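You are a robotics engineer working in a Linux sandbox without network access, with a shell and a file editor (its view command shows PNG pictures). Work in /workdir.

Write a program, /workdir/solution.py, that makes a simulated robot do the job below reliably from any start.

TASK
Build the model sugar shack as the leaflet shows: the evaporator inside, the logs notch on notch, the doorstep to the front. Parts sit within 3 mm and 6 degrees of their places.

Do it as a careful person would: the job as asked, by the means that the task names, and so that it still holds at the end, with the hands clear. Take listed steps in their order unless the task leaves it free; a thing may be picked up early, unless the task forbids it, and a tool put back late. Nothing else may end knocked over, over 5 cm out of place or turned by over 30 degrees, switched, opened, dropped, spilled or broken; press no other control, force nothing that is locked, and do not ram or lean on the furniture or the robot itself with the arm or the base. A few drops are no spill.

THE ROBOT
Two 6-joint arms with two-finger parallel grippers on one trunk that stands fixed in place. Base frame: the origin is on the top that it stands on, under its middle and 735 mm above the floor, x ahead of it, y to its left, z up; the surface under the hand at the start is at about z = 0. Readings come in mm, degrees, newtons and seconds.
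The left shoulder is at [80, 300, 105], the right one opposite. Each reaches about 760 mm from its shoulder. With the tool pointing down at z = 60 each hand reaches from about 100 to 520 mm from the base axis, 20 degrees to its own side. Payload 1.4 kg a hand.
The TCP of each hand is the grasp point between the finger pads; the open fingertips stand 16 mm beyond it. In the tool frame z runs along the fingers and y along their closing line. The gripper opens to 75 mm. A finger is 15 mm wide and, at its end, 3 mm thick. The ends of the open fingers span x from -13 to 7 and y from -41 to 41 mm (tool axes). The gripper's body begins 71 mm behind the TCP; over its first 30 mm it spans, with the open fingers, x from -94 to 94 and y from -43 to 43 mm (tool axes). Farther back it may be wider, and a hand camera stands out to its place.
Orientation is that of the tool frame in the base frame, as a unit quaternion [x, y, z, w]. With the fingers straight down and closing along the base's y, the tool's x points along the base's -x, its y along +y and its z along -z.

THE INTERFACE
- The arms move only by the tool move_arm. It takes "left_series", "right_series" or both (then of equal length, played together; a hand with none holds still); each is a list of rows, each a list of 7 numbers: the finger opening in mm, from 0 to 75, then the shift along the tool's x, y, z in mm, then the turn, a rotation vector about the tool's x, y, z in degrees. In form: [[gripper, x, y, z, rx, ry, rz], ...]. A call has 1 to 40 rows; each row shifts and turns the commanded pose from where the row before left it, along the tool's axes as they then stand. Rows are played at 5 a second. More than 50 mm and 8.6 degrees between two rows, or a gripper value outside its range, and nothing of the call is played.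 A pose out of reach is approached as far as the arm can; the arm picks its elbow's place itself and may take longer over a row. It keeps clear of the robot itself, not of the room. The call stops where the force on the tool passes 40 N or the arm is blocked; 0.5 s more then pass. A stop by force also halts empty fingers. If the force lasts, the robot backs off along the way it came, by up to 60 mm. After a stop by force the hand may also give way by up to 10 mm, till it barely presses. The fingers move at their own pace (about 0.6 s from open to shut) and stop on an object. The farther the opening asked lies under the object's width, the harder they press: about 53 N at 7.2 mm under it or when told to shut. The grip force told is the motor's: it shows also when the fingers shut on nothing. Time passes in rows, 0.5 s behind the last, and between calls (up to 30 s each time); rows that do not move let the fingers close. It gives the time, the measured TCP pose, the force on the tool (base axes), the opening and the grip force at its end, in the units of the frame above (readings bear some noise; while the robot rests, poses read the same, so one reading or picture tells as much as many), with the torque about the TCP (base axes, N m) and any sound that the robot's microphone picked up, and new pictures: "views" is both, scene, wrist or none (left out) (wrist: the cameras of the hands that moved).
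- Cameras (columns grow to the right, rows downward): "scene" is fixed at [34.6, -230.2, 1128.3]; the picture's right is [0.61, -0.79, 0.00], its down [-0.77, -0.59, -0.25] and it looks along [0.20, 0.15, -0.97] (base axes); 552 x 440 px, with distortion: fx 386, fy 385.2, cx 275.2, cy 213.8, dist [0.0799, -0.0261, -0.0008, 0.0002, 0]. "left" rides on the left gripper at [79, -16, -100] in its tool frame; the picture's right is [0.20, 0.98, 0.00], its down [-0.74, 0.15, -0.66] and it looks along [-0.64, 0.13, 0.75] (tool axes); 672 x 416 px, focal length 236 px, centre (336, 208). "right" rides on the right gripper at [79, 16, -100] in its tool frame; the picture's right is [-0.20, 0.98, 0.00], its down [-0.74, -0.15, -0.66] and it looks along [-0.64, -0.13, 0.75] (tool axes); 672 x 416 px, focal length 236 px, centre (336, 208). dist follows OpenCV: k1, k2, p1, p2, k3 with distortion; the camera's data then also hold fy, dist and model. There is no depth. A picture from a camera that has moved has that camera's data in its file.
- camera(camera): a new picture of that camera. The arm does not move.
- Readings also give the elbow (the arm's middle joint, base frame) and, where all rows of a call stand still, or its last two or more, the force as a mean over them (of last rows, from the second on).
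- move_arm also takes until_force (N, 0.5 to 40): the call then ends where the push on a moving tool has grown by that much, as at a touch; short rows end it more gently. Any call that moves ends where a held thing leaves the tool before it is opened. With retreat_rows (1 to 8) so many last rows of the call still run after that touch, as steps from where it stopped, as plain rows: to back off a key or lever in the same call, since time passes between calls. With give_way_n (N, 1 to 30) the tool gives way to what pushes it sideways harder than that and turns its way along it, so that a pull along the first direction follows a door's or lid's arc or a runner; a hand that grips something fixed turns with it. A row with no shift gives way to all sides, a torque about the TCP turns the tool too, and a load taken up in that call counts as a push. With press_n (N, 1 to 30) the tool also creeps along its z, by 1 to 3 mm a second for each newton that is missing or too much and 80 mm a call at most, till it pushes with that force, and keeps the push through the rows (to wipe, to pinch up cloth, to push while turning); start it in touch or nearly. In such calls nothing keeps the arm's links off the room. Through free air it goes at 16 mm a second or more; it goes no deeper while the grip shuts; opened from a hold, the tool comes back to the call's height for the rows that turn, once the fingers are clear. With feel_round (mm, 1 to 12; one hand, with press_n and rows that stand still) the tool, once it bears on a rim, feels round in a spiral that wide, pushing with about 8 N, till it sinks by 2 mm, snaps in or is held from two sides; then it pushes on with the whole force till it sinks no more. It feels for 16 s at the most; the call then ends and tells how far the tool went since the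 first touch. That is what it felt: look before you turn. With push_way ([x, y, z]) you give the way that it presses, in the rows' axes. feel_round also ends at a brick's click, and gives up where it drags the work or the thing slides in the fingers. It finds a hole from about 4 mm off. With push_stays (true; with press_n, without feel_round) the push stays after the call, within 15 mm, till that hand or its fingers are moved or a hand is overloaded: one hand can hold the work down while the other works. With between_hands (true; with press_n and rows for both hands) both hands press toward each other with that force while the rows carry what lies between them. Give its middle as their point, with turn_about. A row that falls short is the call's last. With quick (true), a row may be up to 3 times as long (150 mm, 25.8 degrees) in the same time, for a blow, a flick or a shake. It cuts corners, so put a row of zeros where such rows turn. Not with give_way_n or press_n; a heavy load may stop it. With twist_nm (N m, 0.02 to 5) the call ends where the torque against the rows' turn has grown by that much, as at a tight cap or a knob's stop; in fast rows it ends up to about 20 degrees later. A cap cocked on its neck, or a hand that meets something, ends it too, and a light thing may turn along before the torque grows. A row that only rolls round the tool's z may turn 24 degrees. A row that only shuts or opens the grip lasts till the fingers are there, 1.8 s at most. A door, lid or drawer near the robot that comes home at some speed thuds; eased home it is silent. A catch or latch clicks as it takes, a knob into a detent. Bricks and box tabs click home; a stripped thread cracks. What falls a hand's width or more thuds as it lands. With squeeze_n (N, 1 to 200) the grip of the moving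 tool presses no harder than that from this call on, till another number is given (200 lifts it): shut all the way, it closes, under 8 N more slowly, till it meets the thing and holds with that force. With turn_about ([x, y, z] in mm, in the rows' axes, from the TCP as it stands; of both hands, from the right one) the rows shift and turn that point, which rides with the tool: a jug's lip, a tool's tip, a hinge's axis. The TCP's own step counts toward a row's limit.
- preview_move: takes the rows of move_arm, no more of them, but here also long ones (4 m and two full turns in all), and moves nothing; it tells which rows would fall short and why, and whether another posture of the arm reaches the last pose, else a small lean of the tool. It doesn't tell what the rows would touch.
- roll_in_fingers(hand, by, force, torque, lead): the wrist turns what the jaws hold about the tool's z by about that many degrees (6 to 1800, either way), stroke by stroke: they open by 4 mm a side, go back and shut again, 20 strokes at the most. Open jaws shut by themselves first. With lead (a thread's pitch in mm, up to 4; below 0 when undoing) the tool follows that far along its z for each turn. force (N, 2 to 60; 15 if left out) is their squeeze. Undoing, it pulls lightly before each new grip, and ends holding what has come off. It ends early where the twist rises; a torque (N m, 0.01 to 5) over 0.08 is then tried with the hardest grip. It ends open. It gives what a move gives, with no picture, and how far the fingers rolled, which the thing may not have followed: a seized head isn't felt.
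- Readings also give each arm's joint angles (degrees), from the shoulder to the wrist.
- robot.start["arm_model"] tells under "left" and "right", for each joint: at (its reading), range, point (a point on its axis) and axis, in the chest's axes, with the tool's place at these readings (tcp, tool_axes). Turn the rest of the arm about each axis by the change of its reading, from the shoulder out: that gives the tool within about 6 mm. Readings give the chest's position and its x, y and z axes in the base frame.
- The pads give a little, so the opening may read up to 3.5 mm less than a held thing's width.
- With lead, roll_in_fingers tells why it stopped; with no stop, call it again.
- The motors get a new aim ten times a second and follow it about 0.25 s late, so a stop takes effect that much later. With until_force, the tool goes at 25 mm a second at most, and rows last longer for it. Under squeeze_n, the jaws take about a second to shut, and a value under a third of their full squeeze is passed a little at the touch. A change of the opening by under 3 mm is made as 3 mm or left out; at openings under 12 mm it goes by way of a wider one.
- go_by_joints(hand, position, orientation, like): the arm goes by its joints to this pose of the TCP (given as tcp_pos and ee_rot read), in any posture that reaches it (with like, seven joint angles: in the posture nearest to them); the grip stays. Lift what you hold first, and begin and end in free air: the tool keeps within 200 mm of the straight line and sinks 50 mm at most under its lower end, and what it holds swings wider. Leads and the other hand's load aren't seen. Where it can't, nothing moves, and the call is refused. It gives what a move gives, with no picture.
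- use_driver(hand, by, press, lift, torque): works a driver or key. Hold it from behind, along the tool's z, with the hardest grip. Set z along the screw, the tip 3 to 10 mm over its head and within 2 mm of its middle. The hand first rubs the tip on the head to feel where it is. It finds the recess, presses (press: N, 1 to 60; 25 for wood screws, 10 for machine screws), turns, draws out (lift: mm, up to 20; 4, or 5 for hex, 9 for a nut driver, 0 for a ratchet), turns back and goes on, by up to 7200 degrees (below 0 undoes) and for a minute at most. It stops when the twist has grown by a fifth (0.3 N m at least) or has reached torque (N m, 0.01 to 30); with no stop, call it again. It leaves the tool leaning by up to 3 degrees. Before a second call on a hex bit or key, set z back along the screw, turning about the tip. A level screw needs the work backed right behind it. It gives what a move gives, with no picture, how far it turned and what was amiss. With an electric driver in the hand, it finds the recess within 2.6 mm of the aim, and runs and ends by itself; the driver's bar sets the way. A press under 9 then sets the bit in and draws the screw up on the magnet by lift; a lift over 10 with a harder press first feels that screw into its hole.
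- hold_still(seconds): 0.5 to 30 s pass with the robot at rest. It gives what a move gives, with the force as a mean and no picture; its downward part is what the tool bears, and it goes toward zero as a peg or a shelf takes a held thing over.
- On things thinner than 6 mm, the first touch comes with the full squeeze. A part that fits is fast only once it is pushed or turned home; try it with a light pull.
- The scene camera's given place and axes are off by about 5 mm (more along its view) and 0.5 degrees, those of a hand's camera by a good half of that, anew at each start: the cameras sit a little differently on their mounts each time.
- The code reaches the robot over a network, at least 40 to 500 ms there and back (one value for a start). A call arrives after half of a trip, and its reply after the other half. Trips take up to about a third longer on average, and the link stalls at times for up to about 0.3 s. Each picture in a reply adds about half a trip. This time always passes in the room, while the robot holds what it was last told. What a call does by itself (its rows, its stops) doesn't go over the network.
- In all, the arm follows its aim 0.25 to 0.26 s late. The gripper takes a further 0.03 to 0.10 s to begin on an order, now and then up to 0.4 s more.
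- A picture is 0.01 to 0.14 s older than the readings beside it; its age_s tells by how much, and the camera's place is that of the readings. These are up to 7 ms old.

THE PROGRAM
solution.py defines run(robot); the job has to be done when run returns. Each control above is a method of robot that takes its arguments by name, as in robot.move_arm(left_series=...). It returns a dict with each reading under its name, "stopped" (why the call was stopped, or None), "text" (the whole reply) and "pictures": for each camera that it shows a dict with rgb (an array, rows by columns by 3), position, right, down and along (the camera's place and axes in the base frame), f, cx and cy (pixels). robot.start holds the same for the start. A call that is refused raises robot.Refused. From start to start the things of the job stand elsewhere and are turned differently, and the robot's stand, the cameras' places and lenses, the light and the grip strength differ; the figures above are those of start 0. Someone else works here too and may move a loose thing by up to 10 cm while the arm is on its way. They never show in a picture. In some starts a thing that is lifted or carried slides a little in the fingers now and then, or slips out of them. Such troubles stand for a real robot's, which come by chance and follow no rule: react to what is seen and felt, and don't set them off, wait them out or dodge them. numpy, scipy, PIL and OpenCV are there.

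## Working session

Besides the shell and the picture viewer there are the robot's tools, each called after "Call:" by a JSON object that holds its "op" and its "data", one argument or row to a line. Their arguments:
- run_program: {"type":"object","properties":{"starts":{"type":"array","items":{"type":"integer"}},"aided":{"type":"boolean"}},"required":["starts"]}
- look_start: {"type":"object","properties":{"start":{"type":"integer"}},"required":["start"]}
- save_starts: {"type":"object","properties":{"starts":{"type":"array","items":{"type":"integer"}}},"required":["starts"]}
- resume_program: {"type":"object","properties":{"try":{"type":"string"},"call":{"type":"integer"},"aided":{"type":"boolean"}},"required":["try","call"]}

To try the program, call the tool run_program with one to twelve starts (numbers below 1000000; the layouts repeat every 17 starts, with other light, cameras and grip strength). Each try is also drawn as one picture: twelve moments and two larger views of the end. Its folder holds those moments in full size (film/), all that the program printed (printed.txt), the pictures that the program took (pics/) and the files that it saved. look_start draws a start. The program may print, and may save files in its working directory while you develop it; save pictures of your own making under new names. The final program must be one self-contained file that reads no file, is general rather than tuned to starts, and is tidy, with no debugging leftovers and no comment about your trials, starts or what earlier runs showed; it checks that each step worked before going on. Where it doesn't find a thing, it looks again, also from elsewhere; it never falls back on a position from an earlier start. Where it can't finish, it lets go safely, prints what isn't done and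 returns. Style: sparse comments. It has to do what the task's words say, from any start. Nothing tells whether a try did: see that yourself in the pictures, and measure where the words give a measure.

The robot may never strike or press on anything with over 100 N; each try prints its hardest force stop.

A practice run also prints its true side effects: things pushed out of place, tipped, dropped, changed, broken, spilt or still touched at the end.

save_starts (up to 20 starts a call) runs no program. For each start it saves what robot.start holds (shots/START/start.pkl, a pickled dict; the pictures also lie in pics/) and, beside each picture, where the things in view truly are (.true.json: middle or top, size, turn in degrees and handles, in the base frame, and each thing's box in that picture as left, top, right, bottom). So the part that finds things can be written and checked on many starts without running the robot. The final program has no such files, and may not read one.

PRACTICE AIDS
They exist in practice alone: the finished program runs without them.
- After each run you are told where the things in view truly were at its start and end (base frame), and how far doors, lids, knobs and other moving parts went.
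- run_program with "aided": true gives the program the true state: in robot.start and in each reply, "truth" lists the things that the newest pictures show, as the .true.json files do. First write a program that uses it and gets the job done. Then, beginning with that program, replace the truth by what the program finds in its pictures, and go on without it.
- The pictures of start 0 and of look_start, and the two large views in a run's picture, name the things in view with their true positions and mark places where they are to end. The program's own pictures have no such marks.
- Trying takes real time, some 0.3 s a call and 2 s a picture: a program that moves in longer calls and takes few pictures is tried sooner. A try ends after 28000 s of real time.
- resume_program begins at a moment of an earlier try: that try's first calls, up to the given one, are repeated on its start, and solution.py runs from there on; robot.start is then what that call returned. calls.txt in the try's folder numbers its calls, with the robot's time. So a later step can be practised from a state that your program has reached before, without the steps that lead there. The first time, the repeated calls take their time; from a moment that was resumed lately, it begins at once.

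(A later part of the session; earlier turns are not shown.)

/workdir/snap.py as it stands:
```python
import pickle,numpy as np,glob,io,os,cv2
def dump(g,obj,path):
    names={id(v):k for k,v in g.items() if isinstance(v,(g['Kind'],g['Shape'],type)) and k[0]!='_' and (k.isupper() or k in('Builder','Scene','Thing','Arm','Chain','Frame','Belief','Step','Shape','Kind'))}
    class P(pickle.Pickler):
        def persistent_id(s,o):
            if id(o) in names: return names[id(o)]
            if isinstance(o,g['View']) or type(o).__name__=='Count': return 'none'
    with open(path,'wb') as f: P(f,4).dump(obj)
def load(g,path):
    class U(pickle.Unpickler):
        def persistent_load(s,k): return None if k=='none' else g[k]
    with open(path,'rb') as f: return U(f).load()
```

```bash
cd /workdir && ls && wc -l src/* && cat build.py && cat cfg.py && cat x_dev.py
```

```text
R.pkl
T5.txt
__pycache__
acc.pkl
all.py
all.txt
an1.py
an2.py
an3.py
an4.py
an5.py
an6.py
an7.py
ba.py
base004.pkl
build.py
cal.py
cfg.py
chain0.py
chi.pkl
col.pkl
col0.py
crops.py
dev.py
e1.py
e2.py
e3.py
ed.py
ev.py
fing.py
geo.py
kin.py
lib.py
lst.py
lt.py
meas.py
meas006.pkl
meas2.py
mock.py
mocktest.py
mont.py
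old_geom.py
old_vision.py
pics
plantest.py
plot.py
puttest.py
replay.py
rerun.py
rl.py
roll.npy
roll.pkl
roll2.pkl
roof.pkl
runs
shots
sm.py
sn.py
snap.py
solution.py
spy.py
src
src_016
src_022
src_023
srv.py
start0
t1.py
t10.py
t11.py
t12.py
t2.py
t20.py
t3.py
t30.py
t31.py
t32.py
t33.py
t34.py
t35.py
t36.py
t37.py
t38.py
t39.py
t4.py
t40.py
t41.py
t42.py
t43.py
t44.py
t45.py
t46.py
t47.py
t48.py
t49.py
t5.py
t50.py
t51.py
t52.py
t53.py
t54.py
t55.py
t56.py
t57.py
t58.py
t59.py
t6.py
t60.py
t61.py
t62.py
t63.py
t64.py
t65.py
t66.py
t7.py
t8.py
t9.py
tr.py
trace.py
train.py
tune.py
view
x006.pkl
x_dev.py
x_dither.py
x_id.py
x_id2.py
x_id3.py
x_prev.py
x_prev2.py
x_survey.py
   206 src/a_geom.py
   187 src/b_parts.py
    30 src/c0_colour.py
   360 src/c1_vision.py
    78 src/d_belief.py
   314 src/e_arm.py
   188 src/f_plan.py
   340 src/g_scene.py
   363 src/h_job.py
  2066 total
import sys,glob
def source(extra=(),skip=()):
    return '\n\n'.join(open(f).read() for f in sorted(glob.glob('/workdir/src/*.py')) if not any(s in f for s in skip))+''.join('\n\n'+open(f).read() for f in extra)
if __name__=='__main__':
    open('/workdir/solution.py','w').write(source(sys.argv[1:]))
STEPS=0
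_run=run
def run(robot):
    import sys;sys.path.insert(0,'/workdir')
    exec(open('/workdir/spy.py').read(),globals())
    spy_run(robot)
```

```bash
cd /workdir && cat src/h_job.py
```

```text
# ---------------------------------------------------------------- the job

SPOTS = np.array([(x, y, 15) for x in range(0, 701, 30) for y in range(-690, 691, 30)
                  if 60 < np.hypot(x - 60, abs(y) - 300) < 660], float)
UNSEEN = Shape([(np.vstack([box((530, 900), 700, (0, 1)), box((680, 900), 700, (280, 281))]), 'any'),
                (box((-300, 900), 900, (0, 150)), 'any')])
RETRIES = np.array([0, 0, 1, -1, 1j, -1j]) * 1.2  # offsets along and across the line of sight


class Builder:
    def __init__(self, robot):
        self.robot, self.scene, self.steps = robot, Scene(robot), leaflet_steps()
        self.arms, self.rng = self.scene.arms, self.scene.rng
        self.hints, self.tried = [np.array([300, 0, 0])], None

    @property
    def base(self):
        return self.scene.all_of(BASE)[0]

    def other(self, arm):
        return self.arms[self.arms[0] is arm]

    def obstacles(self, arm, but=None, unseen=()):
        """What the arm has to keep clear of while the other one is parked."""
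        other = self.other(arm)
        bodies = [(STAND_ZONE, SAME), *unseen, *other.link_bodies(LINK_ZONES, other.parking)]
        return Obstacles(bodies + self.scene.bodies([but]))

    def move(self, arm, goal, unseen=()):
        other = self.other(arm)
        bodies = [(STAND_ZONE, SAME), *unseen, *other.link_bodies(LINK_ZONES), *other.hand_bodies()]
        path = find_path(arm, goal, Obstacles(bodies + self.scene.bodies([arm.held])), self.rng)
        if path is None:
            raise Trouble(f'the {arm.side} arm finds no free way')
        arm.travel(path)

    def park(self, arm, unseen=()):
        if abs(arm.q - arm.parking).max() > 4:
            self.move(arm, arm.parking, unseen)

    def go(self, arm, goal, opening=None, unseen=()):
        self.park(self.other(arm), unseen)
        opening = arm.opening if arm.held or opening is None else opening
        if opening < arm.opening:
            arm.grip(opening)
        self.move(arm, goal, unseen)
        if opening > arm.opening:
            arm.grip(opening)

    def look(self, arm, kinds=(), focus=()):
        view = self.scene.observe(arm.picture(), arm.camera, kinds, focus)
        if arm.held:
            self.scene.follow_held(view, arm)
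        return view

    def look_afresh(self, arm, focus):
        """A look that does not trust the joints' readings, which a touch falsifies."""
        arm.tool.loosen(spread((.4, .4, 1.3), .15, level_axes(arm.tool.placed())))
        self.look(arm, focus=focus)

    def begin(self):
        pictures = self.robot.start['pictures']
        for arm in self.arms:
            self.scene.calibrate(arm, pictures[arm.side])
        self.scene.observe(pictures['scene'], self.scene.overhead, [LEAFLET])
        for arm in self.arms:
            self.scene.observe(pictures[arm.side], arm.camera, KINDS)
            arm.travel([arm.q - (0, 20, 0, 0, 0, 0)])

    def search(self, kinds, arms, unseen=()):
        """Look over the table from above, and again from other places, till these kinds are complete."""
        for attempt in range(4):
            need = np.ones(len(SPOTS))
            for arm in arms:
                postures, sights = viewpoints(arm, SPOTS, self.rng, 180)
                clear = arm.clearance(postures, self.obstacles(arm, arm.held, unseen), 75) > 20
                for _ in range(12):
                    missing = set(kinds) & set(self.scene.missing())
                    if not missing and arm.pictures >= 4:
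                        break
                    hints = self.hints + [thing.placed()[:3, 3] for kind in missing for thing in self.scene.loose(kind)
                                          if thing.evidence < 2 or thing.doubted]
                    near = np.exp(-(np.linalg.norm(SPOTS[:, None] - hints, axis=2).min(1) / 110) ** 2)
                    gains = clear * (np.minimum(sights, need) @ ((SPOTS[:, 1] * arm.sign > -100) + 8 * near))
                    best = (gains / (250 + np.linalg.norm(postures - arm.q, axis=1))).argmax()
                    if gains[best] < 22 and arm.pictures >= 4:
                        break
                    clear[best] = False
                    try:
                        self.go(arm, postures[best], 75, unseen)
                    except Trouble:
                        continue
                    self.look(arm, missing)
                    need = np.maximum(need - sights[best], 0)
            missing = set(kinds) & set(self.scene.missing())
            if not missing:
                break
            if attempt:
                self.scene.upset |= missing
        self.scene.drop_surplus()

    def free_spots(self, thing, count, roll=0):
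        """Poses for a thing on bare table between the arms."""
        others = Obstacles([(STAND_ZONE, SAME)] + self.scene.bodies([thing]))
        for _ in range(count * 10):
            T = pose((self.rng.uniform(120, 480), self.rng.uniform(-330, 330), 0)) @ turn(Z, self.rng.uniform(0, 360))
            T = T @ thing.kind.rests[0] @ turn(X, roll)
            if others.clearance(carry(T, thing.kind.skin)[None], 0, 32, table=False)[0] > 21 + 10 * bool(thing.kind.notch):
                count -= 1
                yield T
            if not count:
                break

    def inspect(self, log):
        """Look at a log from its sides till it is clear how far it has rolled."""
        notches = np.array([-1, 1]) * log.kind.notch
        for _ in range(4):
            if log not in self.scene.things or log.doubted or not log.roll_unsure():
                break
            level, chances, options = log.local @ turn(X, -roll_of(log.local)), log.roll_chances(), []
            for arm in self.arms:
                postures, sights = viewpoints(arm, carry(level, notches[:, None] * X), self.rng, 45)
                eyes, gains = (inv(level) @ arm.forward(postures) @ arm.camera.local)[:, :3, 3], 0
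                for x, sight in zip(notches, sights.T):
                    outlines = notch_outline(eyes, x)
                    scatter = abs(outlines - (outlines @ chances)[:, None]) @ chances
                    gains += (sight > 0) * scatter / (.25 + np.linalg.norm(eyes - x * X, axis=1) / 500) ** 2
                best = np.argsort(-gains)[:40]
                best = best[arm.clearance(postures[best], self.obstacles(arm), 75) > 20][:3]
                options += [(gains[k] * (1 + (abs(arm.q - arm.parking).max() > 4)), arm, postures[k]) for k in best]
            for _, arm, posture in sorted(options, key=lambda option: -option[0]):
                with suppress(Trouble):
                    self.go(arm, posture, 75)
                    self.look(arm)
                    break
        log.disturbed = False

    def plan(self, step):
        """A grip that brings a part to its place, or else to a spot on the table from where it is better taken."""
        kind, base, obstacles = step.kind, self.base.placed(), cache(self.obstacles)
        things = [thing for thing in self.scene.loose(kind) if not thing.doubted]
        things = [step.thing] if step.thing in self.scene.things and not step.thing.doubted else things
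        if not things:
            raise Trouble(f'no {kind.name} is to be found')

        def site(poses, thing, taking=False, away=0 * Z):
            return Site(self.arms, kind, [(T, thing) for T in poses], taking, obstacles, away)

        away, only = base[:3, :3] @ step.away, things[0] if len(things) == 1 else None
        seat = site(base @ step.seat @ kind.symmetries, only, away=away)
        start = Site(self.arms, kind, [(thing.placed(), thing) for thing in things], True, obstacles,
                     away * (things[0].parent is not None))
        best = best_grip(start, seat, np.inf, 2000)
        if best and best.cost < 2.2 + 3 * step.stopovers:
            return best
        thing = best.thing if best else things[self.rng.integers(len(things))]
        if not only:
            start = site([thing.placed()], thing, True)
        roll = max(abs(roll_of(thing.placed())) - 35, 0) * bool(kind.notch)
        limit = best.cost - 1 if best else 12
        for spot in self.free_spots(thing, 25 if best else 60, roll):
            second = Fit(cost=roll / 20) if roll else best_grip(site([spot], thing, True), seat, limit, 150)
            first = second and best_grip(start, site(spot @ kind.symmetries, thing), 2 * (limit - second.cost), 100)
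            if first:
                best, limit = first, second.cost + .5 * first.cost - .2
                best.spot = spot
        if best is None:
            Zone.dared = min(Zone.dared + 4, 8)
            raise Trouble(f'no hand can bring the {kind.name} to its place')
        return best

    def take(self, grip, away):
        arm, thing, kind = grip.arm, grip.thing, grip.thing.kind

        def tool(height):
            return shifted(thing.placed() @ grip.pick, height * way.way)

        self.tried = arm, thing.placed() @ grip.pick
        for attempt in range(4):
            way = access(arm, kind, thing.placed(), grip.pick, grip.span + TAKING, self.obstacles(arm, thing), away)
            if not way.room or attempt == 3:
                raise Trouble(f'the {kind.name} does not lie as planned')
            if attempt and arm.miss(tool(way.rise)) < 15:
                break
            self.go(arm, arm.inverse(tool(way.rise)), way.opening)
            view = self.look(arm, focus=[thing])
            if thing.seen_in is not view:
                thing.doubted = True
                raise Trouble(f'the {kind.name} is not where it was')
            if thing.parent is None and thing.roll_unsure():
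                raise Trouble(f'the {kind.name} may have rolled')
        if abs(arm.opening - way.opening) > 2:
            arm.grip(way.opening)
        arm.settle(tool(way.rise), 2.5, 3)
        arm.follow(tool, way.rise, 2)
        arm.settle(tool(0), 1.3, 4)
        arm.grip(grip.width - 10)
        if not -4.5 < arm.width - grip.width < 2:
            arm.grip(way.opening)
            arm.follow(tool, 0, way.rise)
            thing.doubted = True
            raise Trouble(f'the fingers missed the {kind.name}')
        self.scene.hold(arm, thing, grip)
        start = arm.tool.placed()
        arm.follow(lambda height: shifted(start, way_in(height, away)), 0, way.lift)
        self.look(arm)

    def put(self, arm, step, frame):
        """Lower the held part into its seat on a frame (None for the table) and let it go."""
        thing, kind, holders = arm.held, arm.held.kind, list({holder.thing: 0 for holder in step.holders})
        away, aside = frame.placed()[:3, :3] @ step.away if frame else step.away, 0 * Z

        def place(height):
            seat = blend(step.seat, step.target(), np.clip(height - step.depth + 4, 0, 2) / 2)
            return shifted((frame.placed() if frame else SAME) @ seat, way_in(height, away) + aside)

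        def tool(height):
            return place(height) @ S @ inv(thing.local)

        for attempt in range(4):
            grasp, obstacles = inv(thing.local), self.obstacles(arm, thing)
            costs = reach_costs(arm, place(0) @ kind.symmetries @ grasp)
            ways = [(access(arm, kind, place(0) @ S, grasp, arm.held_width + LEAVING, obstacles, away), S, cost)
                    for S, cost in zip(kind.symmetries, costs) if cost < np.inf]
            way, S, _ = min(ways, key=lambda way: way[0].cost + way[2], default=(None, None, None))
            if not way or not way.room or attempt == 3:
                raise Trouble(f'the {kind.name} cannot be put down as it is held')
            if attempt and arm.miss(tool(way.lift)) < 15:
                break
            self.tried = arm, tool(0)
            self.go(arm, arm.inverse(tool(way.lift)))
            self.look(arm, focus=holders)
            if frame and frame.doubted:
                raise Trouble('the base is not where it was')
        arm.settle(tool(way.lift), 2, 3)
        gate = step.depth + 3
        arm.follow(tool, way.lift, gate + 3)
        sight = arm.camera.placed()[:2, 2] @ (1, 1j)
        for offset in RETRIES * sight / abs(sight):
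            aside = np.array([offset.real, offset.imag, 0])
            if frame:
                self.look_afresh(arm, holders)
                arm.settle(tool(gate + 1.5), .8, 2, thing)
                arm.settle(tool(gate), .45, 6, thing)
            self.lower(arm, tool, gate)
            if frame:
                self.look_afresh(arm, holders)
            seated = not frame or arm.above(tool(0)) < step.depth / 2
            for holder in holders:
                holder.loosen(on_table(holder.placed(), .5, .3))
            if seated:
                break
            arm.follow(tool, step.depth, gate + 3)
        else:
            arm.follow(tool, gate + 3, way.lift)
            raise Trouble(f'the {kind.name} does not go into its place')
        arm.relax()
        arm.grip(way.opening)
        self.scene.release(arm, frame, step.seat @ S)
        start = arm.tool.placed()
        arm.follow(lambda height: shifted(start, height * way.way), 0, way.rise)
        return self.look(arm, focus=holders)

    def lower(self, arm, tool, gate):
        """Let the held part down in short steps, till it is there or held up."""
        for goal in np.r_[np.arange(gate - 2, .5, -2), 0, -.7]:
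            for _ in range(2):
                arm.nudge(arm.inverse(tool(goal)))
                if arm.above(tool(0)) < goal + 2.8:
                    break
            else:
                break

    def set_down(self, arm):
        """Put what the hand holds on the table."""
        thing, kind, obstacles = arm.held, arm.held.kind, self.obstacles(arm, arm.held)
        grasp = inv(thing.local)
        spots = np.array([spot @ S for spot in self.free_spots(thing, 150) for S in kind.symmetries])
        costs = reach_costs(arm, spots @ grasp) + np.linalg.norm((spots - thing.placed())[:, :3, 3], axis=1) / 400
        nearest = [k for k in np.argsort(costs)[:25] if costs[k] < np.inf]
        costs = [costs[k] + access(arm, kind, spots[k], grasp, arm.held_width + LEAVING, obstacles).cost for k in nearest]
        if min(costs, default=np.inf) == np.inf:
            raise Trouble(f'there is no room to set the {kind.name} down')
        self.put(arm, Step(kind, spots[nearest[np.argmin(costs)]]), None)

    def build(self, step):
        """One attempt at a step; True once its part is seated."""
        arm, spot = next((arm for arm in self.arms if arm.held), None), None
        if arm is None:
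            for thing in self.scene.loose(step.kind):
                self.inspect(thing)
            grip = self.plan(step)
            arm, spot = grip.arm, grip.spot
            self.take(grip, self.base.placed()[:3, :3] @ step.away * (grip.thing.parent is not None))
        step.thing = arm.held
        if spot is None:
            return self.scene.check_seat(self.put(arm, step, self.base), step.thing)
        self.put(arm, Step(step.kind, spot), None)
        step.stopovers += spot[2, 2] > .99
        return False

    def recover(self, again):
        """After trouble: get clear, find what is amiss, and set down a part that keeps making trouble."""
        if self.tried:
            self.tried[0].shunned.append(self.tried[1])
            self.scene.disturb_around(self.tried[1][:3, 3])
        self.tried = None
        for arm in self.arms:
            if arm.has_dropped():
                thing, arm.held = arm.held, None
                self.hints = [thing.placed()[:3, 3] * (1, 1, 0)]
                self.scene.lose(thing)
            start = arm.tool.placed()
            if (arm.clearance(arm.q[None], self.obstacles(arm, arm.held), arm.width)[0] < 6
                    and arm.chain.leeway(arm.inverse(shifted(start, 25 * Z))) > 1):
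                arm.follow(lambda height: shifted(start, height * Z), 0, 25)
        missing = self.scene.missing()
        if missing:
            self.search(missing, sorted(self.arms, key=lambda arm: (bool(arm.held), abs(arm.q - arm.parking).max() < 4)))
        for arm in self.arms:
            if arm.held and again:
                self.set_down(arm)

    def complete(self, step):
        troubles = Zone.dared = 0
        for arm in self.arms:
            arm.shunned.clear()
        for attempt in range(14):
            try:
                if troubles:
                    self.recover(troubles % 2 == 0)
                if self.build(step):
                    return True
            except (Trouble, self.robot.Refused) as trouble:
                print(trouble)
                troubles += 1
        return False

    def withdraw(self):
        """Set down what is held and take the hands away."""
        for arm in self.arms:
            for attempt in range(3):
                try:
                    if attempt:
                        self.recover(False)
                    if arm.held:
                        self.set_down(arm)
                    self.park(arm)
                    break
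                except (Trouble, self.robot.Refused) as trouble:
                    print(trouble)

    def run(self):
        self.begin()
        self.search(KINDS, self.arms[::-1], [(UNSEEN, SAME)])
        self.scene.start_work()
        left = list(itertools.dropwhile(self.complete, self.steps))
        self.withdraw()
        print('Not in place: ' + ', '.join(step.kind.name for step in left) if left else 'The sugar shack is built.')


def run(robot):
    Builder(robot).run()
```

```bash
cd /workdir && cat src/g_scene.py
```

```text
# ---------------------------------------------------------------- what is where

def level_axes(T):
    """The table's axes, in the frame T."""
    return pose(axes=T[:3, :3].T)


def on_table(T, mm, degrees):
    """Covariance of a pose that is only free to slide and turn on the table."""
    return spread((mm, mm, .15), (.2, .2, degrees), level_axes(T))


def overlap(kind, T, other, U):
    near = np.linalg.norm(T[:3, 3] - U[:3, 3]) < kind.shape.size + other.shape.size
    return near and min(a.hull.distance(carry(V, b.middle + .7 * (b.skin[::3] - b.middle))).min()
                        for a, b, V in ((kind, other, inv(T) @ U), (other, kind, inv(U) @ T))) < -1


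class Thing(Frame):
    """A part that has been seen: on the table, in a hand or on the base."""

    def __init__(self, belief, kind):
        super().__init__(belief, None, SAME, WANDER)
        self.kind, self.evidence, self.closest, self.doubted, self.seen_in = kind, 0, 0, False, None
        self.seat, self.in_hand = None, None
        self.disturb()

    def lay(self, T, mm=50, degrees=20):
        self.parent, self.local = None, self.kind.laid(T)
        self.loosen(on_table(self.local, mm, degrees), 0)
        self.disturb()

    def credit(self, view, fit):
        self.evidence = min(max(self.evidence, 0) + min(.8 * fit.share + fit.count / 200, 2), 5)
        self.closest, self.doubted, self.seen_in = max(self.closest, fit.area), False, view

    def disturb(self):
        self.roll_odds, self.disturbed = 2.5 * (ROLLS == 0), True

    def roll_chances(self):
        chances = np.exp(self.roll_odds - self.roll_odds.max())
        return chances / chances.sum()

    def roll_unsure(self):
        near = abs((ROLLS - roll_of(self.local) + 90) % 180 - 90) < 12
        return self.kind.notch and self.disturbed and self.roll_chances() @ near < .93

    def weigh_roll(self, odds):
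        """Take in evidence of how a log has rolled; returns the turn to the likeliest roll."""
        self.roll_odds = self.roll_odds + odds
        change = turn(X, ROLLS[self.roll_odds.argmax()] - roll_of(self.local))
        self.local = self.local @ change
        self.belief.renew(self, adjoint(inv(change)) @ np.eye(len(self.belief.P))[self.slot], 0)
        return change


class Scene:
    def __init__(self, robot):
        self.robot, self.belief, self.rng = robot, Belief(), np.random.default_rng(1)
        self.arms = [Arm(robot, side, self.belief) for side in ('left', 'right')]
        self.overhead = Frame(self.belief, None, camera_pose(robot.start['pictures']['scene']), spread((5, 5, 8), .6))
        self.things, self.table_colours, self.outlines = [], {}, {}
        self.upset, self.under_way = set(), False

    def all_of(self, kind):
        return sorted((thing for thing in self.things if thing.kind is kind), key=lambda thing: -thing.evidence)

    def loose(self, kind):
        return [thing for thing in self.all_of(kind) if thing.parent is None]

    def missing(self):
        return [kind for kind in KINDS
                if sum(thing.evidence >= 2 and not thing.doubted for thing in self.all_of(kind)) < kind.count]

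    def group(self, thing):
        """The thing and what is built on it."""
        return [thing] + [other for other in self.things if other.parent is thing]

    def parts(self, thing):
        return [(member.kind, SAME if member is thing else member.local) for member in self.group(thing)]

    def forget(self, thing):
        if len(self.group(thing)) == 1:
            self.things.remove(thing)
            self.belief.remove(thing)

    def bodies(self, but=()):
        return [(thing.kind.shape, thing.placed()) for thing in self.things if thing not in but]

    def in_the_way(self, kind, T, but=()):
        return [thing for thing in self.things if thing not in but and overlap(kind, T, thing.kind, thing.placed())]

    def view(self, picture, camera):
        view = View(picture, camera, *self.table_colours.get(camera, ()))
        self.table_colours[camera] = [view.table_colour]
        return view

    def hand_outline(self, arm):
        width = round(arm.held_width if arm.held else arm.width)
        if width not in self.outlines:
            self.outlines[width] = finger_outline(width)
        return [(shape, inv(arm.camera.local)) for shape in self.outlines[width]]

    def hiders(self, view, but=()):
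        """All else that may be in a picture, in its camera's frame."""
        bodies, own = [(STAND, SAME)] + self.bodies(but), []
        for arm in self.arms:
            if arm.camera is view.camera:
                bodies += arm.link_bodies(LINKS[:1])
                own = self.hand_outline(arm)
            else:
                bodies += arm.link_bodies(LINKS) + arm.hand_bodies()
        back = inv(view.camera.placed())
        return own + [(shape, back @ T) for shape, T in bodies]

    def calibrate(self, arm, picture):
        """Learn from the fingers how the camera sits on the hand."""
        (fingers, T), roots = self.hand_outline(arm)
        view = self.view(picture, arm.camera)
        fit = view.fit([(fingers, SAME)], T, self.belief.doubt(arm.tool.seen_from(arm.camera)[1]), [roots], 3)
        if fit and fit.match > .4:
            self.absorb(view, arm.tool, fit, spread(.15, .08))

    def absorb(self, view, frame, fit, noise):
        """Take a fit in as a measurement; False if it is too far from what is believed."""
        T, J = frame.seen_from(view.camera)
        softer = np.linalg.inv(np.eye(6) + fit.information @ noise)
        pull = softer @ (fit.pull + fit.information @ pose_twist(inv(T) @ fit.frame))
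        information = softer @ fit.information + 1e-9 * np.eye(6)
        surprise = pull @ np.linalg.solve(information + information @ self.belief.doubt(J) @ information, pull)
        if surprise < 70:
            self.belief.update(J, information, pull)
        return surprise < 70

    def learn(self, view, thing, fit):
        points = fit.edges['points']
        depth, span = np.median(points[:, 2]), np.linalg.norm(points.std(0)) * 3 + 5
        rough = thing.kind is LEAFLET or thing.evidence < 1 and (fit.match < SURE or fit.share < .5)
        pixel = depth / view.focal[0] * (6 if rough else 1)
        noise = spread(np.array([.25, .25, .25 + .5 * depth / span]) * pixel, np.degrees(.5 * pixel / span),
                       inv(fit.frame) @ pose(points.mean(0)))
        if self.absorb(view, thing, fit, noise):
            return True
        thing.loosen(on_table(thing.placed(), 3, 3))
        return self.absorb(view, thing, fit, noise)

    def confirm(self, view, thing, fit):
        if self.learn(view, thing, fit):
            thing.credit(view, fit)

    def match(self, view, thing, extra=spread(.5, .4)):
        """Fit a thing to the picture from where it is believed to be."""
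        T, J = thing.seen_from(view.camera)
        return view.match(self.parts(thing), T, self.belief.doubt(J) + extra, self.hiders(view, self.group(thing)))

    def rematch(self, view, parts, T, hiders, changes):
        """The best fit of something on the table from a rough pose, or from one that looks nearly the same."""
        kind, camera = parts[0][0], view.camera.placed()

        def loosely(T):
            doubt = self.belief.doubt(adjoint(inv(T)) @ view.camera.jacobian())
            return view.match(parts, T, doubt + on_table(camera @ T, 3 + kind.shape.size / 40, 8), hiders)

        fit = loosely(T)
        if fit is None or fit.match < .6 or fit.match > .97 and kind.count > 1:
            return fit
        others = [loosely(fit.frame @ change) for change in changes]
        return max([fit] + [other for other in others if other and other.score > 1.02 * fit.score
                            and other.count > .8 * fit.count], key=lambda fit: fit.score)

    def rolled(self, view, thing, fit):
        """Judge how far a log has rolled, and fit it again if that is news."""
        hiders = self.hiders(view, [thing])
        change = thing.weigh_roll(view.roll_odds(thing.kind, fit.frame, hiders))
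        if gap(SAME, change)[1] < 3:
            return fit
        T = fit.frame @ change
        return view.match(self.parts(thing), T, self.belief.doubt(thing.seen_from(view.camera)[1]), hiders) or fit

    def measure_house(self, view, base, whole):
        """Measure the base and each part on it by itself, starting from the fit of the whole."""
        group = self.group(base)
        bodies, hiders = [(kind.shape, whole.frame @ T) for kind, T in self.parts(base)], self.hiders(view, group)
        for i, thing in enumerate(group):
            prior = self.belief.doubt(thing.seen_from(base)[1]) + spread(.5, .3)
            others = view.near([bodies[i]], bodies[:i] + bodies[i + 1:] + hiders)
            fit = view.fit([(thing.kind.shape, SAME)], bodies[i][1], prior, others, 3)
            if fit and fit.match > .72 and fit.count > 20 and self.learn(view, thing, fit):
                thing.seen_in, thing.doubted = view, False
        base.credit(view, whole)

    def track(self, view, thing, closely):
        fit, group, kind = self.match(view, thing), self.group(thing), thing.kind
        if fit is None:
            return None
        if len(group) > 1 and fit.match > .66:
            return self.measure_house(view, thing, fit)
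        if fit.share > .4 and (closely or fit.match < SURE):
            other = self.rematch(view, self.parts(thing), fit.frame, self.hiders(view, group), kind.lookalikes)
            margin = 1.03 if fit.area > .5 * thing.closest else 1.25
            if (other and other.match > LIKELY - .1 * bool(kind.notch) and other.score > margin * fit.score
                    and other.count > .8 * fit.count and gap(other.frame, fit.frame)[0] + kind.shape.size / 100 * gap(other.frame, fit.frame)[1] > 2):
                T = view.camera.placed() @ other.frame
                if not self.in_the_way(kind, T, group):
                    thing.lay(T)
                    fit = other
        if kind.notch and fit.match > .62:
            fit = self.rolled(view, thing, fit)
        if fit.match > LIKELY:
            self.confirm(view, thing, fit)
        elif fit.share > .5 and fit.area > 120 and fit.match < .65:
            thing.evidence -= 1 if fit.colour > -.3 else 2.5
            thing.doubted = True
        return fit

    def discover(self, view, kinds, shaky):
        """Look for things in what the sure ones leave of the picture. Shaky ones yield to what fits better."""
        camera, found = view.camera.placed(), []
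        hiders = self.hiders(view, [member for thing in shaky for member in self.group(thing)])
        uncovered = 1 - cv2.dilate(view.covered(hiders), np.ones((3, 3)))
        for kind in kinds:
            house = [thing for thing in self.loose(kind) if len(self.group(thing)) > 1]
            parts = self.parts(*house) if house else [(kind, SAME)]
            for rest in kind.rests if kind in self.upset or kind.notch and self.under_way else kind.rests[:1]:
                free = uncovered.copy()
                for T in view.guesses(kind, rest, free, self.rng):
                    fit = self.rematch(view, parts, inv(camera) @ T, hiders, kind.lookalikes)
                    if fit and fit.match > LIKELY - .06 * len(house) and fit.count > (25 if fit.share > .5 else 150):
                        found.append((kind, fit, house))
                        free[view.covered([(kind.shape, fit.frame)]) > 0] = 0
        for kind, fit, house in sorted(found, key=lambda find: -find[1].merit):
            T = kind.laid(camera @ fit.frame)
            rivals = house + self.in_the_way(kind, T, self.group(*house) if house else ())
            if all(thing in shaky and shaky[thing].merit + .04 * fit.count < fit.merit for thing in rivals):
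                thing = next((rival for rival in rivals if rival.kind is kind), None) or Thing(self.belief, kind)
                for rival in set(rivals) - {thing}:
                    self.forget(rival)
                self.things += [thing] * (thing not in self.things)
                shaky.pop(thing, None)
                thing.lay(T)
                self.confirm(view, thing, fit)
                if kind.notch:
                    self.rolled(view, thing, fit)

    def observe(self, picture, camera, kinds=(), focus=()):
        """Follow the known things in a picture, and look for new ones of the given kinds and for those amiss."""
        view, shaky = self.view(picture, camera), {}
        for kind in KINDS:
            for thing in self.loose(kind):
                fit = self.track(view, thing, thing in focus or bool(kinds) and kind.count == 1)
                if fit and fit.match < SURE and fit.share > .5:
                    shaky[thing] = fit
        kinds = [kind for kind in KINDS if kind in kinds or any(thing.doubted for thing in self.loose(kind))]
        if kinds:
            self.discover(view, kinds, shaky)
        for thing in list(self.things):
            if thing.evidence < 0 or thing.doubted and thing.kind not in self.missing():
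                self.forget(thing)
        return view

    def drop_surplus(self):
        for kind in set(KINDS) - set(self.missing()):
            self.upset.discard(kind)
            for thing in self.all_of(kind)[kind.count:]:
                if thing.evidence < 2:
                    self.forget(thing)

    def start_work(self):
        """What has been found so far lies as it was laid out."""
        self.under_way = True
        for thing in self.things:
            thing.roll_odds, thing.disturbed = thing.roll_odds + 3 * (ROLLS == 0), False

    def disturb_around(self, place):
        for thing in self.things:
            if thing.parent is None and np.linalg.norm(thing.local[:2, 3] - place[:2]) < 170:
                thing.disturb()

    def hold(self, arm, thing, grip):
        """The pads have closed on a thing, which has come to lie flat between them."""
        axes, play = inv(grip.grasp), .25 + (grip.span - grip.width) / 5
        thing.local = thing.local @ grip.pick @ axes
        thing.attach(arm.tool, spread((play, 3, play), (3, play, 3), grip.grasp))
        thing.constrain(arm.tool, axes, spread((50, .25, 50), (.4, 90, .4), grip.grasp))
        arm.held, arm.held_width, thing.in_hand = thing, grip.width, None

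    def best_of(self, view, thing, freedoms, margin):
        """Fit a thing with ever more freedom, as long as that explains the picture clearly better."""
        best = self.match(view, thing, spread(.3, .3))
        for freedom in freedoms:
            fit = None if best and best.match > .96 else self.match(view, thing, freedom)
            if fit and (best is None or fit.score > margin * best.score and fit.count > .8 * best.count):
                best = fit
        return best

    def follow_held(self, view, arm):
        """Learn how a thing lies in the fingers, at first and whenever it has slid."""
        thing = arm.held
        slide = spread((1.5, .1, 1.5), (.15, 3, .15), inv(thing.local)) + spread((0, 0, 4), 0, level_axes(thing.placed()))
        fit = self.best_of(view, thing, [slide, 9 * slide], 1.1)
        if fit is None or fit.match < .6:
            return
        if thing.in_hand is not None:
            change = pose_twist(inv(thing.in_hand) @ fit.frame)
            if change @ fit.information @ change < .2 * fit.count * fit.score:
                return
        if thing.in_hand is not None or gap(fit.frame, thing.seen_from(view.camera)[0])[0] > 3:
            thing.loosen(slide)
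        self.learn(view, thing, fit)
        thing.in_hand = fit.frame

    def release(self, arm, frame, seat):
        thing, arm.held = arm.held, None
        if frame:
            thing.parent, thing.local, thing.seat = frame, seat, seat
            thing.loosen(spread((.8, .8, .4), (.5, .5, .8), level_axes(seat)), 0)
        else:
            thing.lay(thing.placed(), 2, 3)

    def lose(self, thing):
        """A thing has fallen, and may lie any way up."""
        self.upset.add(thing.kind)
        self.forget(thing)

    def check_seat(self, view, thing):
        """Measure a part on the base; False if it lies off its seat."""
        astray = spread(3, 4, pose(thing.kind.middle))
        fit = self.best_of(view, thing, [astray, 6 * astray], 1.35)
        if fit is None or fit.match < .7:
            if fit and fit.match < .6 and fit.share > .4 and fit.colour < 0:
                self.lose(thing)
                raise Trouble(f'the {thing.kind.name} has left its place')
            return True
        T = inv(thing.parent.seen_from(view.camera)[0]) @ fit.frame
        ends = thing.kind.middle + np.ptp(thing.kind.shape.corners, axis=0) * np.r_[np.eye(3), -np.eye(3)] * .35
        seated = np.linalg.norm(carry(T, ends) - carry(thing.seat, ends), axis=1).max() < 3.3
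        if not seated:
            thing.loosen(astray)
            self.learn(view, thing, fit)
        return seated
```

```bash
cd /workdir && cat spy.py && cat sm.py && cat mocktest.py | head -60
```

```text
import pickle,time,traceback,os,copy
np.set_printoptions(precision=2,suppress=True,linewidth=220)
LOG=open('trace.txt','w');B=None
def say(*a): print(*a,file=LOG,flush=True)
def now(): return max(a.reply['time_s'] for a in B.arms)
def tw(T): v=pose_twist(T);return np.r_[v[:3],np.degrees(v[3:])]
def wrap(cls,name,before=None,after=None):
    f=getattr(cls,name)
    def g(s,*a,**k):
        c=before(s,*a,**k) if before else None
        r=f(s,*a,**k)
        if after: after(c,r,s,*a,**k)
        return r
    setattr(cls,name,g)
def world_err(A,T): return np.r_[A[:3,3]-T[:3,3],np.degrees(Rotation.from_matrix(A[:3,:3]@T[:3,:3].T).as_rotvec())]
wrap(Arm,'nudge',lambda s,g:(s.q,s.aim),lambda c,r,s,g:say('   nudge z%.1f'%s.forward(g)[2,3],'err',world_err(s.tool.placed(),s.forward(g)),'dq',s.q-g,'lag',s.aim-s.q))
wrap(Arm,'travel',None,lambda c,r,s,p,*a:say('  travel',s.side,'t%.0f'%now(),len(p),'to',s.tool.placed()[:3,3].round(),'q',s.q.round(),'err',world_err(s.tool.placed(),s.forward(p[-1]))[:3]))
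wrap(Arm,'grip',None,lambda c,r,s,o:say('  grip',o,'->',s.width,s.reply[s.side+'_grasp_force']))
_m=View.match
def m(s,parts,T,prior,hiders):
    f=_m(s,parts,T,prior,hiders)
    if f: f.kind=parts[0][0];f.thing=None;f.start=T;s.__dict__.setdefault('fits',[]).append(f)
    return f
View.match=m
def learned(c,r,s,view,thing,fit): fit.thing=thing
wrap(Scene,'learn',None,learned)
def save_view(view,tag):
    s=1.5;im=cv2.resize(view.rgb[:,:,::-1].astype(np.uint8),None,fx=s,fy=s,interpolation=cv2.INTER_CUBIC)
    for f in view.__dict__.get('fits',[]):
        if f.thing or getattr(f,'show',0):
            for p,m in zip(f.edges['pixels'],f.matched): cv2.circle(im,tuple(np.int32(((p+.5)*s-.5)*16)),12,((255,255,0) if f.thing else (0,255,255)) if m else (255,0,255),-1,cv2.LINE_AA,4)
    os.makedirs('ov',exist_ok=True);cv2.imwrite('ov/%s.jpg'%tag,im[::-1,::-1],[1,90])
N=[0]
def looked(c,view,s,arm,*a,**k):
    N[0]+=1;save_view(view,'%03d'%N[0])
    say('  look #%d'%N[0],arm.side,'call',CALLS[0],'shift',world_err(arm.tool.placed(),c[0]),' '.join('%s%.2f'%(f.kind.name[:3],f.match) for f in view.__dict__.get('fits',[]) if f.thing),'+',[t.kind.name for t in s.scene.things if t not in c[1]],'-',[t.kind.name for t in c[1] if t not in s.scene.things],'?',[t.kind.name for t in s.scene.things if t.doubted])
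    for t in s.scene.all_of(BASE):
        if t in c[2] and t.seen_in is view: say('       base shift rel tool',world_err(c[0]@inv(arm.tool.placed())@t.placed(),c[2][t]))
wrap(Builder,'look',lambda s,arm,*a,**k:(arm.tool.placed(),list(s.scene.things),{t:t.placed() for t in s.scene.things}),looked)
def held(c,r,s,view,arm):
    L=view.__dict__.get('fits',[])[c[0]:]
    for f in L:
        f.show=1;d=pose_twist(inv(c[2])@f.frame) if c[2] is not None else np.zeros(6)
        say('       held fit m%.2f n%d px%.2f'%(f.match,f.count,np.sqrt(d@f.information@d/f.count/f.score)),'tool-axes shift',world_err(arm.camera.local@f.frame,arm.camera.local@f.start),'belief shift',world_err(arm.held.local,c[1]) if arm.held else None)
wrap(Scene,'follow_held',lambda s,view,arm:(len(view.__dict__.get('fits',[])),arm.held.local,arm.held.in_hand),held)
def truth(view,held=None):
    arm=next((a for a in B.arms if a.camera is view.camera),None);T=arm and arm.reply.get('truth')
    if not T: return
    T=[t for v in T.values() for t in v] if isinstance(T,dict) else T
    for t in T:
        if t['name']=='model base': TB[:]=[t]
    if not TB: return
    b=B.base.placed();yaw=np.degrees(np.arctan2(b[1,0],b[0,0]));y=TB[0]['yaw'];y+=180*round((yaw-y)/180)
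    F=pose((*TB[0]['centre'][:2],0))@turn(Z,y);out=[]
    for i,st in enumerate(B.steps):
        if st.thing and (st.thing is held if held else st.thing.parent is B.base):
            c=st.kind.shape.corners;c=carry(st.seat,(c.min(0)+c.max(0))/2)[0]
            D=[(carry(inv(F),t['centre'])[0]-c,t) for t in T if st.kind.name in t['name']]
            D=[d for d in D if np.linalg.norm(d[0])<8.5]
            if D: d,t=min(D,key=lambda d:np.linalg.norm(d[0]));TR[i]=d;out.append('%d:%s'%(i,','.join('%.0f'%(v+0.) for v in d.round()+0.))+('/t%s'%t['tilt'] if t.get('tilt') not in (0,180,None) else ''))
    say('  held truth' if held else '  TRUTH base',TB[0]['centre'][:2],y,' '.join(out))
TB=[];TR={}
def checked(c,r,s,view,thing,*a):
    for f in view.__dict__.get('fits',[])[c:]: f.show=1;say('  CHECK',r,'m%.2f s%.3f n%d share %.1f'%(f.match,f.score,f.count,f.share),world_err(inv(thing.parent.seen_from(view.camera)[0])@f.frame,thing.seat))
    say('  SEATS',' '.join('%d:%s'%(i,','.join('%.1f'%v for v in world_err(st.thing.local,st.thing.seat)[:3])) for i,st in enumerate(B.steps) if st.thing and st.thing.parent is B.base and i>=max(k for k,q in enumerate(B.steps) if q.thing is thing)-3))
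    save_view(view,'%03d'%N[0])
    try: truth(view)
    except Exception: say(traceback.format_exc()[-300:].replace('Traceback','TB'),str([a.reply.get('truth') for a in B.arms])[:600])
wrap(Scene,'check_seat',lambda s,view,*a:len(view.__dict__.get('fits',[])),checked)
def planned(c,g,s,step):
    T=g.thing.placed()@g.pick;say(' PLAN',step.kind.name,g.arm.side,'cost %.1f'%g.cost,'at',g.thing.placed()[:3,3].round(),'grasp',g.grasp[:3,3].round(),'w',g.width,g.span,'tilt %.0f'%np.degrees(np.arccos(-T[2,2].clip(-1,1))),'spot',None if g.spot is None else g.spot[:3,3].round(),'cpu %.1f'%(time.process_time()-c))
wrap(Builder,'plan',lambda s,step:time.process_time(),planned)
wrap(Builder,'build',lambda s,step:say('STEP',s.steps.index(step),step.kind.name,'t%.0f'%now(),'call',CALLS[0]))
wrap(Builder,'put',lambda s,*a,**k:say(' PUT call',CALLS[0]))
def lowered(c,r,s,arm,tool,gate): LOW[:]=[tool];say('  felt %.1f'%arm.above(tool(0)),'err',world_err(arm.tool.placed(),tool(0)))
LOW=[]
wrap(Builder,'lower',None,lowered)
def afresh(c,r,s,arm,focus):
    if LOW and arm.held and arm.above(LOW[0](0))<14 and c:
        h=arm.above(LOW[0](0));say('  LOWER',h<next(st.depth for st in s.steps if st.kind is arm.held.kind)/2,'err',np.r_[world_err(arm.tool.placed(),LOW[0](0))[:2],h],world_err(arm.tool.placed(),LOW[0](0))[2:])
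        try: truth(Fit(camera=arm.camera),arm.held)
        except Exception: say(traceback.format_exc()[-300:].replace('Traceback','TB'))
    LOW[:]=[]
wrap(Builder,'look_afresh',lambda s,arm,focus:bool(LOW),afresh)
wrap(Builder,'put',lambda s,*a:LOW.clear())
wrap(Builder,'inspect',lambda s,t:(t.roll_unsure(),N[0]),lambda c,r,s,t:c[0] and say(' INSPECTED',t.kind.name,t.local[:2,3].round(),'roll %.0f'%roll_of(t.local),'looks',N[0]-c[1],'chances',(t.roll_chances()*100).round().astype(int).tolist(),'true',[(x['centre'],x['tilt']) for a in s.arms for x in a.reply.get('truth') or [] if np.linalg.norm(x['centre']-t.local[:3,3])<12]))
wrap(Builder,'search',lambda s,kinds,*a:say(' SEARCH',[k.name for k in kinds]),lambda c,r,s,*a:say(' searched; missing',[k.name for k in s.scene.missing()],'t%.0f'%now(),[(t.kind.name[:3],*t.placed()[:2,3].round().astype(int).tolist()) for t in s.scene.things]))
_ti=Trouble.__init__
def ti(s,*a): say(' TROUBLE',*a,'call',CALLS[0]);_ti(s,*a)
Trouble.__init__=ti
CALLS=[0]
class Count:
    def __init__(s,r): s.r=r;s.start=r.start;s.Refused=r.Refused
    def __getattr__(s,n):
        def f(**k):
            try: o=getattr(s.r,n)(**k)
            except s.Refused as e: say(' REFUSED',n,e);raise
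            CALLS[0]+=1
            if CALLS[0]>1900: raise RuntimeError('too long')
            for l in o.get('text','').split('\n'):
                if 'out of reach' in l or 'sound' in l.lower(): say(' TEXT',l[:200])
            return o
        return f
def spy_run(robot):
    global B
    if type(robot).__name__!='Mock':
        from dev import Log
        robot=Log(robot)
    say('TRUTHFORMAT',str(robot.start.get('truth'))[:300])
    B=Builder(Count(robot));cfg={};exec(open('/workdir/cfg.py').read(),cfg)
    if cfg.get('STEPS'): B.steps=B.steps[:cfg['STEPS']]
    try:
        if cfg.get('RESUME'): resume(B.robot,*cfg['RESUME'])
        else: B.run()
    except Exception: say(traceback.format_exc());print(traceback.format_exc()[-600:])
    if TR: print('true offsets',' '.join('%d:%s'%(i,','.join('%.0f'%v for v in d.round()+0.)) for i,d in sorted(TR.items()) if np.linalg.norm(d)>2))
    say('END t%.0f'%now(),'calls',CALLS[0],'pics',N[0],'cpu %.0f'%time.process_time())
    print('t%.0f'%now(),'calls',CALLS[0],'pics',N[0])
import snap
def snapshot(s,picture,camera,kinds=(),focus=()):
    if B is None or picture['rgb'].shape[0]<50 or os.getcwd().startswith('/tmp/mock'): return
    os.makedirs('snap',exist_ok=True);keep=s.outlines;s.outlines={};R=[a.reply for a in s.arms]
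    for a in s.arms: a.reply={k:v for k,v in a.reply.items() if k!='pictures'}
    pic={**picture,'rgb':cv2.imencode('.png',picture['rgb'])[1]}
    snap.dump(globals(),dict(B=B,picture=pic,camera=camera,kinds=list(kinds),focus=focus),'snap/%03d.pkl'%(N[0]+1));s.outlines=keep
    for a,r in zip(s.arms,R): a.reply=r
wrap(Scene,'observe',snapshot)

def resume(robot,run,n,last=20):
    global B
    s=snap.load(globals(),'/workdir/runs/%s/snap/%03d.pkl'%(run,n));B=s['B'];N[0]=n;S=B.scene
    B.robot=S.robot=robot
    S.under_way=True
    for a in B.arms: a.robot=robot;a.reply=robot.start
    for t in S.things:
        if not hasattr(t,'roll_odds'): t.roll_odds,t.disturbed=5.5*(ROLLS==0),False
    for st,new in zip(B.steps,leaflet_steps()): st.__dict__.setdefault('stopovers',0);st.seat=new.seat
    s['picture']['rgb']=cv2.imdecode(s['picture']['rgb'],1);S.observe(s['picture'],s['camera'],s['kinds'],s['focus'])
    B.begin=lambda:None;search=B.search;S.start_work=lambda:(B.__dict__.pop('search'),B.__dict__.pop('begin'),S.__dict__.pop('start_work'));B.search=lambda *a:None
    complete=Builder.complete
    Builder.complete=lambda s,st:True if s.steps.index(st)>=last or st.thing and st.thing.parent is s.base and not done[0] else (done.__setitem__(0,1),complete(s,st))[1]
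    done=[0];B.run()
import re,sys,glob,numpy as np
V=lambda s:[np.array(x.split(),float) for x in re.findall(r'\[([-\d. e]+)\]',s)]
for d in sorted(sum([glob.glob('runs/%s*'%a) for a in sys.argv[1:]],[])):
    out=[];last=None
    for l in open(d+'/trace.txt'):
        w=l.split()
        if l.startswith('STEP'):
            if w[1]!=last: out.append(' | %s%s'%(w[2][:2],w[1]))
            last=w[1]
        if ' PLAN' in l: out.append(' %s%s%s'%('L' if ' left' in l else 'R',re.search(r'tilt (\d+)',l)[1],'' if 'spot None' in l else '*'))
        if 'LOWER' in l: out.append(' ok' if 'True' in l else ' x%.0f'%V(l)[0][2])
        if 'CHECK' in l and 'False' in l: out.append(' BAD')
        if 'TROUBLE' in l: out.append(' !'+''.join(x[0] for x in w[-6:-2]))
        if 'SEARCH' in l and last: out.append(' S')
        if 'Traceback' in l: out.append(' CRASH')
        if l.startswith('END'): out.append(' END '+w[1])
    s=''.join(out);s=re.sub(r'\| (..\d+) ([LR]\d+) ok (?=\||END)','',s)
    print(d[5:],s[:int(700)])
import os,sys;os.environ['OMP_NUM_THREADS']='1';os.environ['OPENBLAS_NUM_THREADS']='1'
import mock,lib,pickle,numpy as np,cv2
from multiprocessing import Pool
def f(i):
    g={};exec(compile(open('/workdir/solution.py').read(),'/workdir/solution.py','exec'),g)
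    R=mock.Mock(i);L=pickle.load(open(f'/workdir/shots/{i}/things.pkl','rb'));os.makedirs(f'/tmp/mock{i}',exist_ok=True);os.chdir(f'/tmp/mock{i}')
    Scene=g['Scene'];rgb=np.zeros((8,8,3))
    def observe(s,picture,camera,kinds=(),focus=()):
        if not s.things:
            for k in g['KINDS']:
                for n,T,e in sorted([l for l in L if l[0]==k.name],key=lambda l:-l[2])[:k.count] or [(0,lib.pose((560,-110,0))@lib.turn(lib.Z,-90),0)]:
                    t=g['Thing'](s.belief,k);t.lay(T,1,1);t.evidence=5;s.things.append(t)
        v=g['Fit'](rgb=rgb,camera=camera)
        for t in s.things: t.seen_in=v
        return v
    Scene.observe=observe;Scene.calibrate=lambda *a:None;Scene.follow_held=lambda *a:None;Scene.check_seat=lambda *a:True;Scene.match=lambda *a:None
    take=g['Builder'].take
    def t(s,gr,*a): R.block=gr.width-1;return take(s,gr,*a)
    g['Builder'].take=t
    exec(open('/workdir/spy.py').read().replace("exec(open('/workdir/cfg.py').read(),cfg)","0"),g);g['spy_run'](R);os.chdir('/workdir')
    T=open(f'/tmp/mock{i}/trace.txt').read().split('\n')
    print(i,[l for l in T if 'TROUBLE' in l or 'END' in l],[l.split()[1] for l in T if 'PLAN' in l and 'spot None' not in l],'max plan cpu',max(float(l.split()[-1]) for l in T if 'PLAN' in l),flush=True)
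if __name__=='__main__':
    with Pool(2) as p: p.map(f,[int(a) for a in sys.argv[1:]] or range(17),1)
```

```bash
cd /workdir && python3 build.py && timeout 500 python3 mocktest.py 1 4; python3 build.py x_dev.py; tail -8 solution.py
```

```text
The sugar shack is built.
t1053 calls 1006 pics 146
1 ['END t1053 calls 1006 pics 146 cpu 25'] ['gable', 'gable', 'roof', 'cupola'] max plan cpu 2.3
The sugar shack is built.
t844 calls 837 pics 128
4 ['END t844 calls 837 pics 128 cpu 32'] [] max plan cpu 11.0
    Builder(robot).run()


_run=run
def run(robot):
    import sys;sys.path.insert(0,'/workdir')
    exec(open('/workdir/spy.py').read(),globals())
    spy_run(robot)
```

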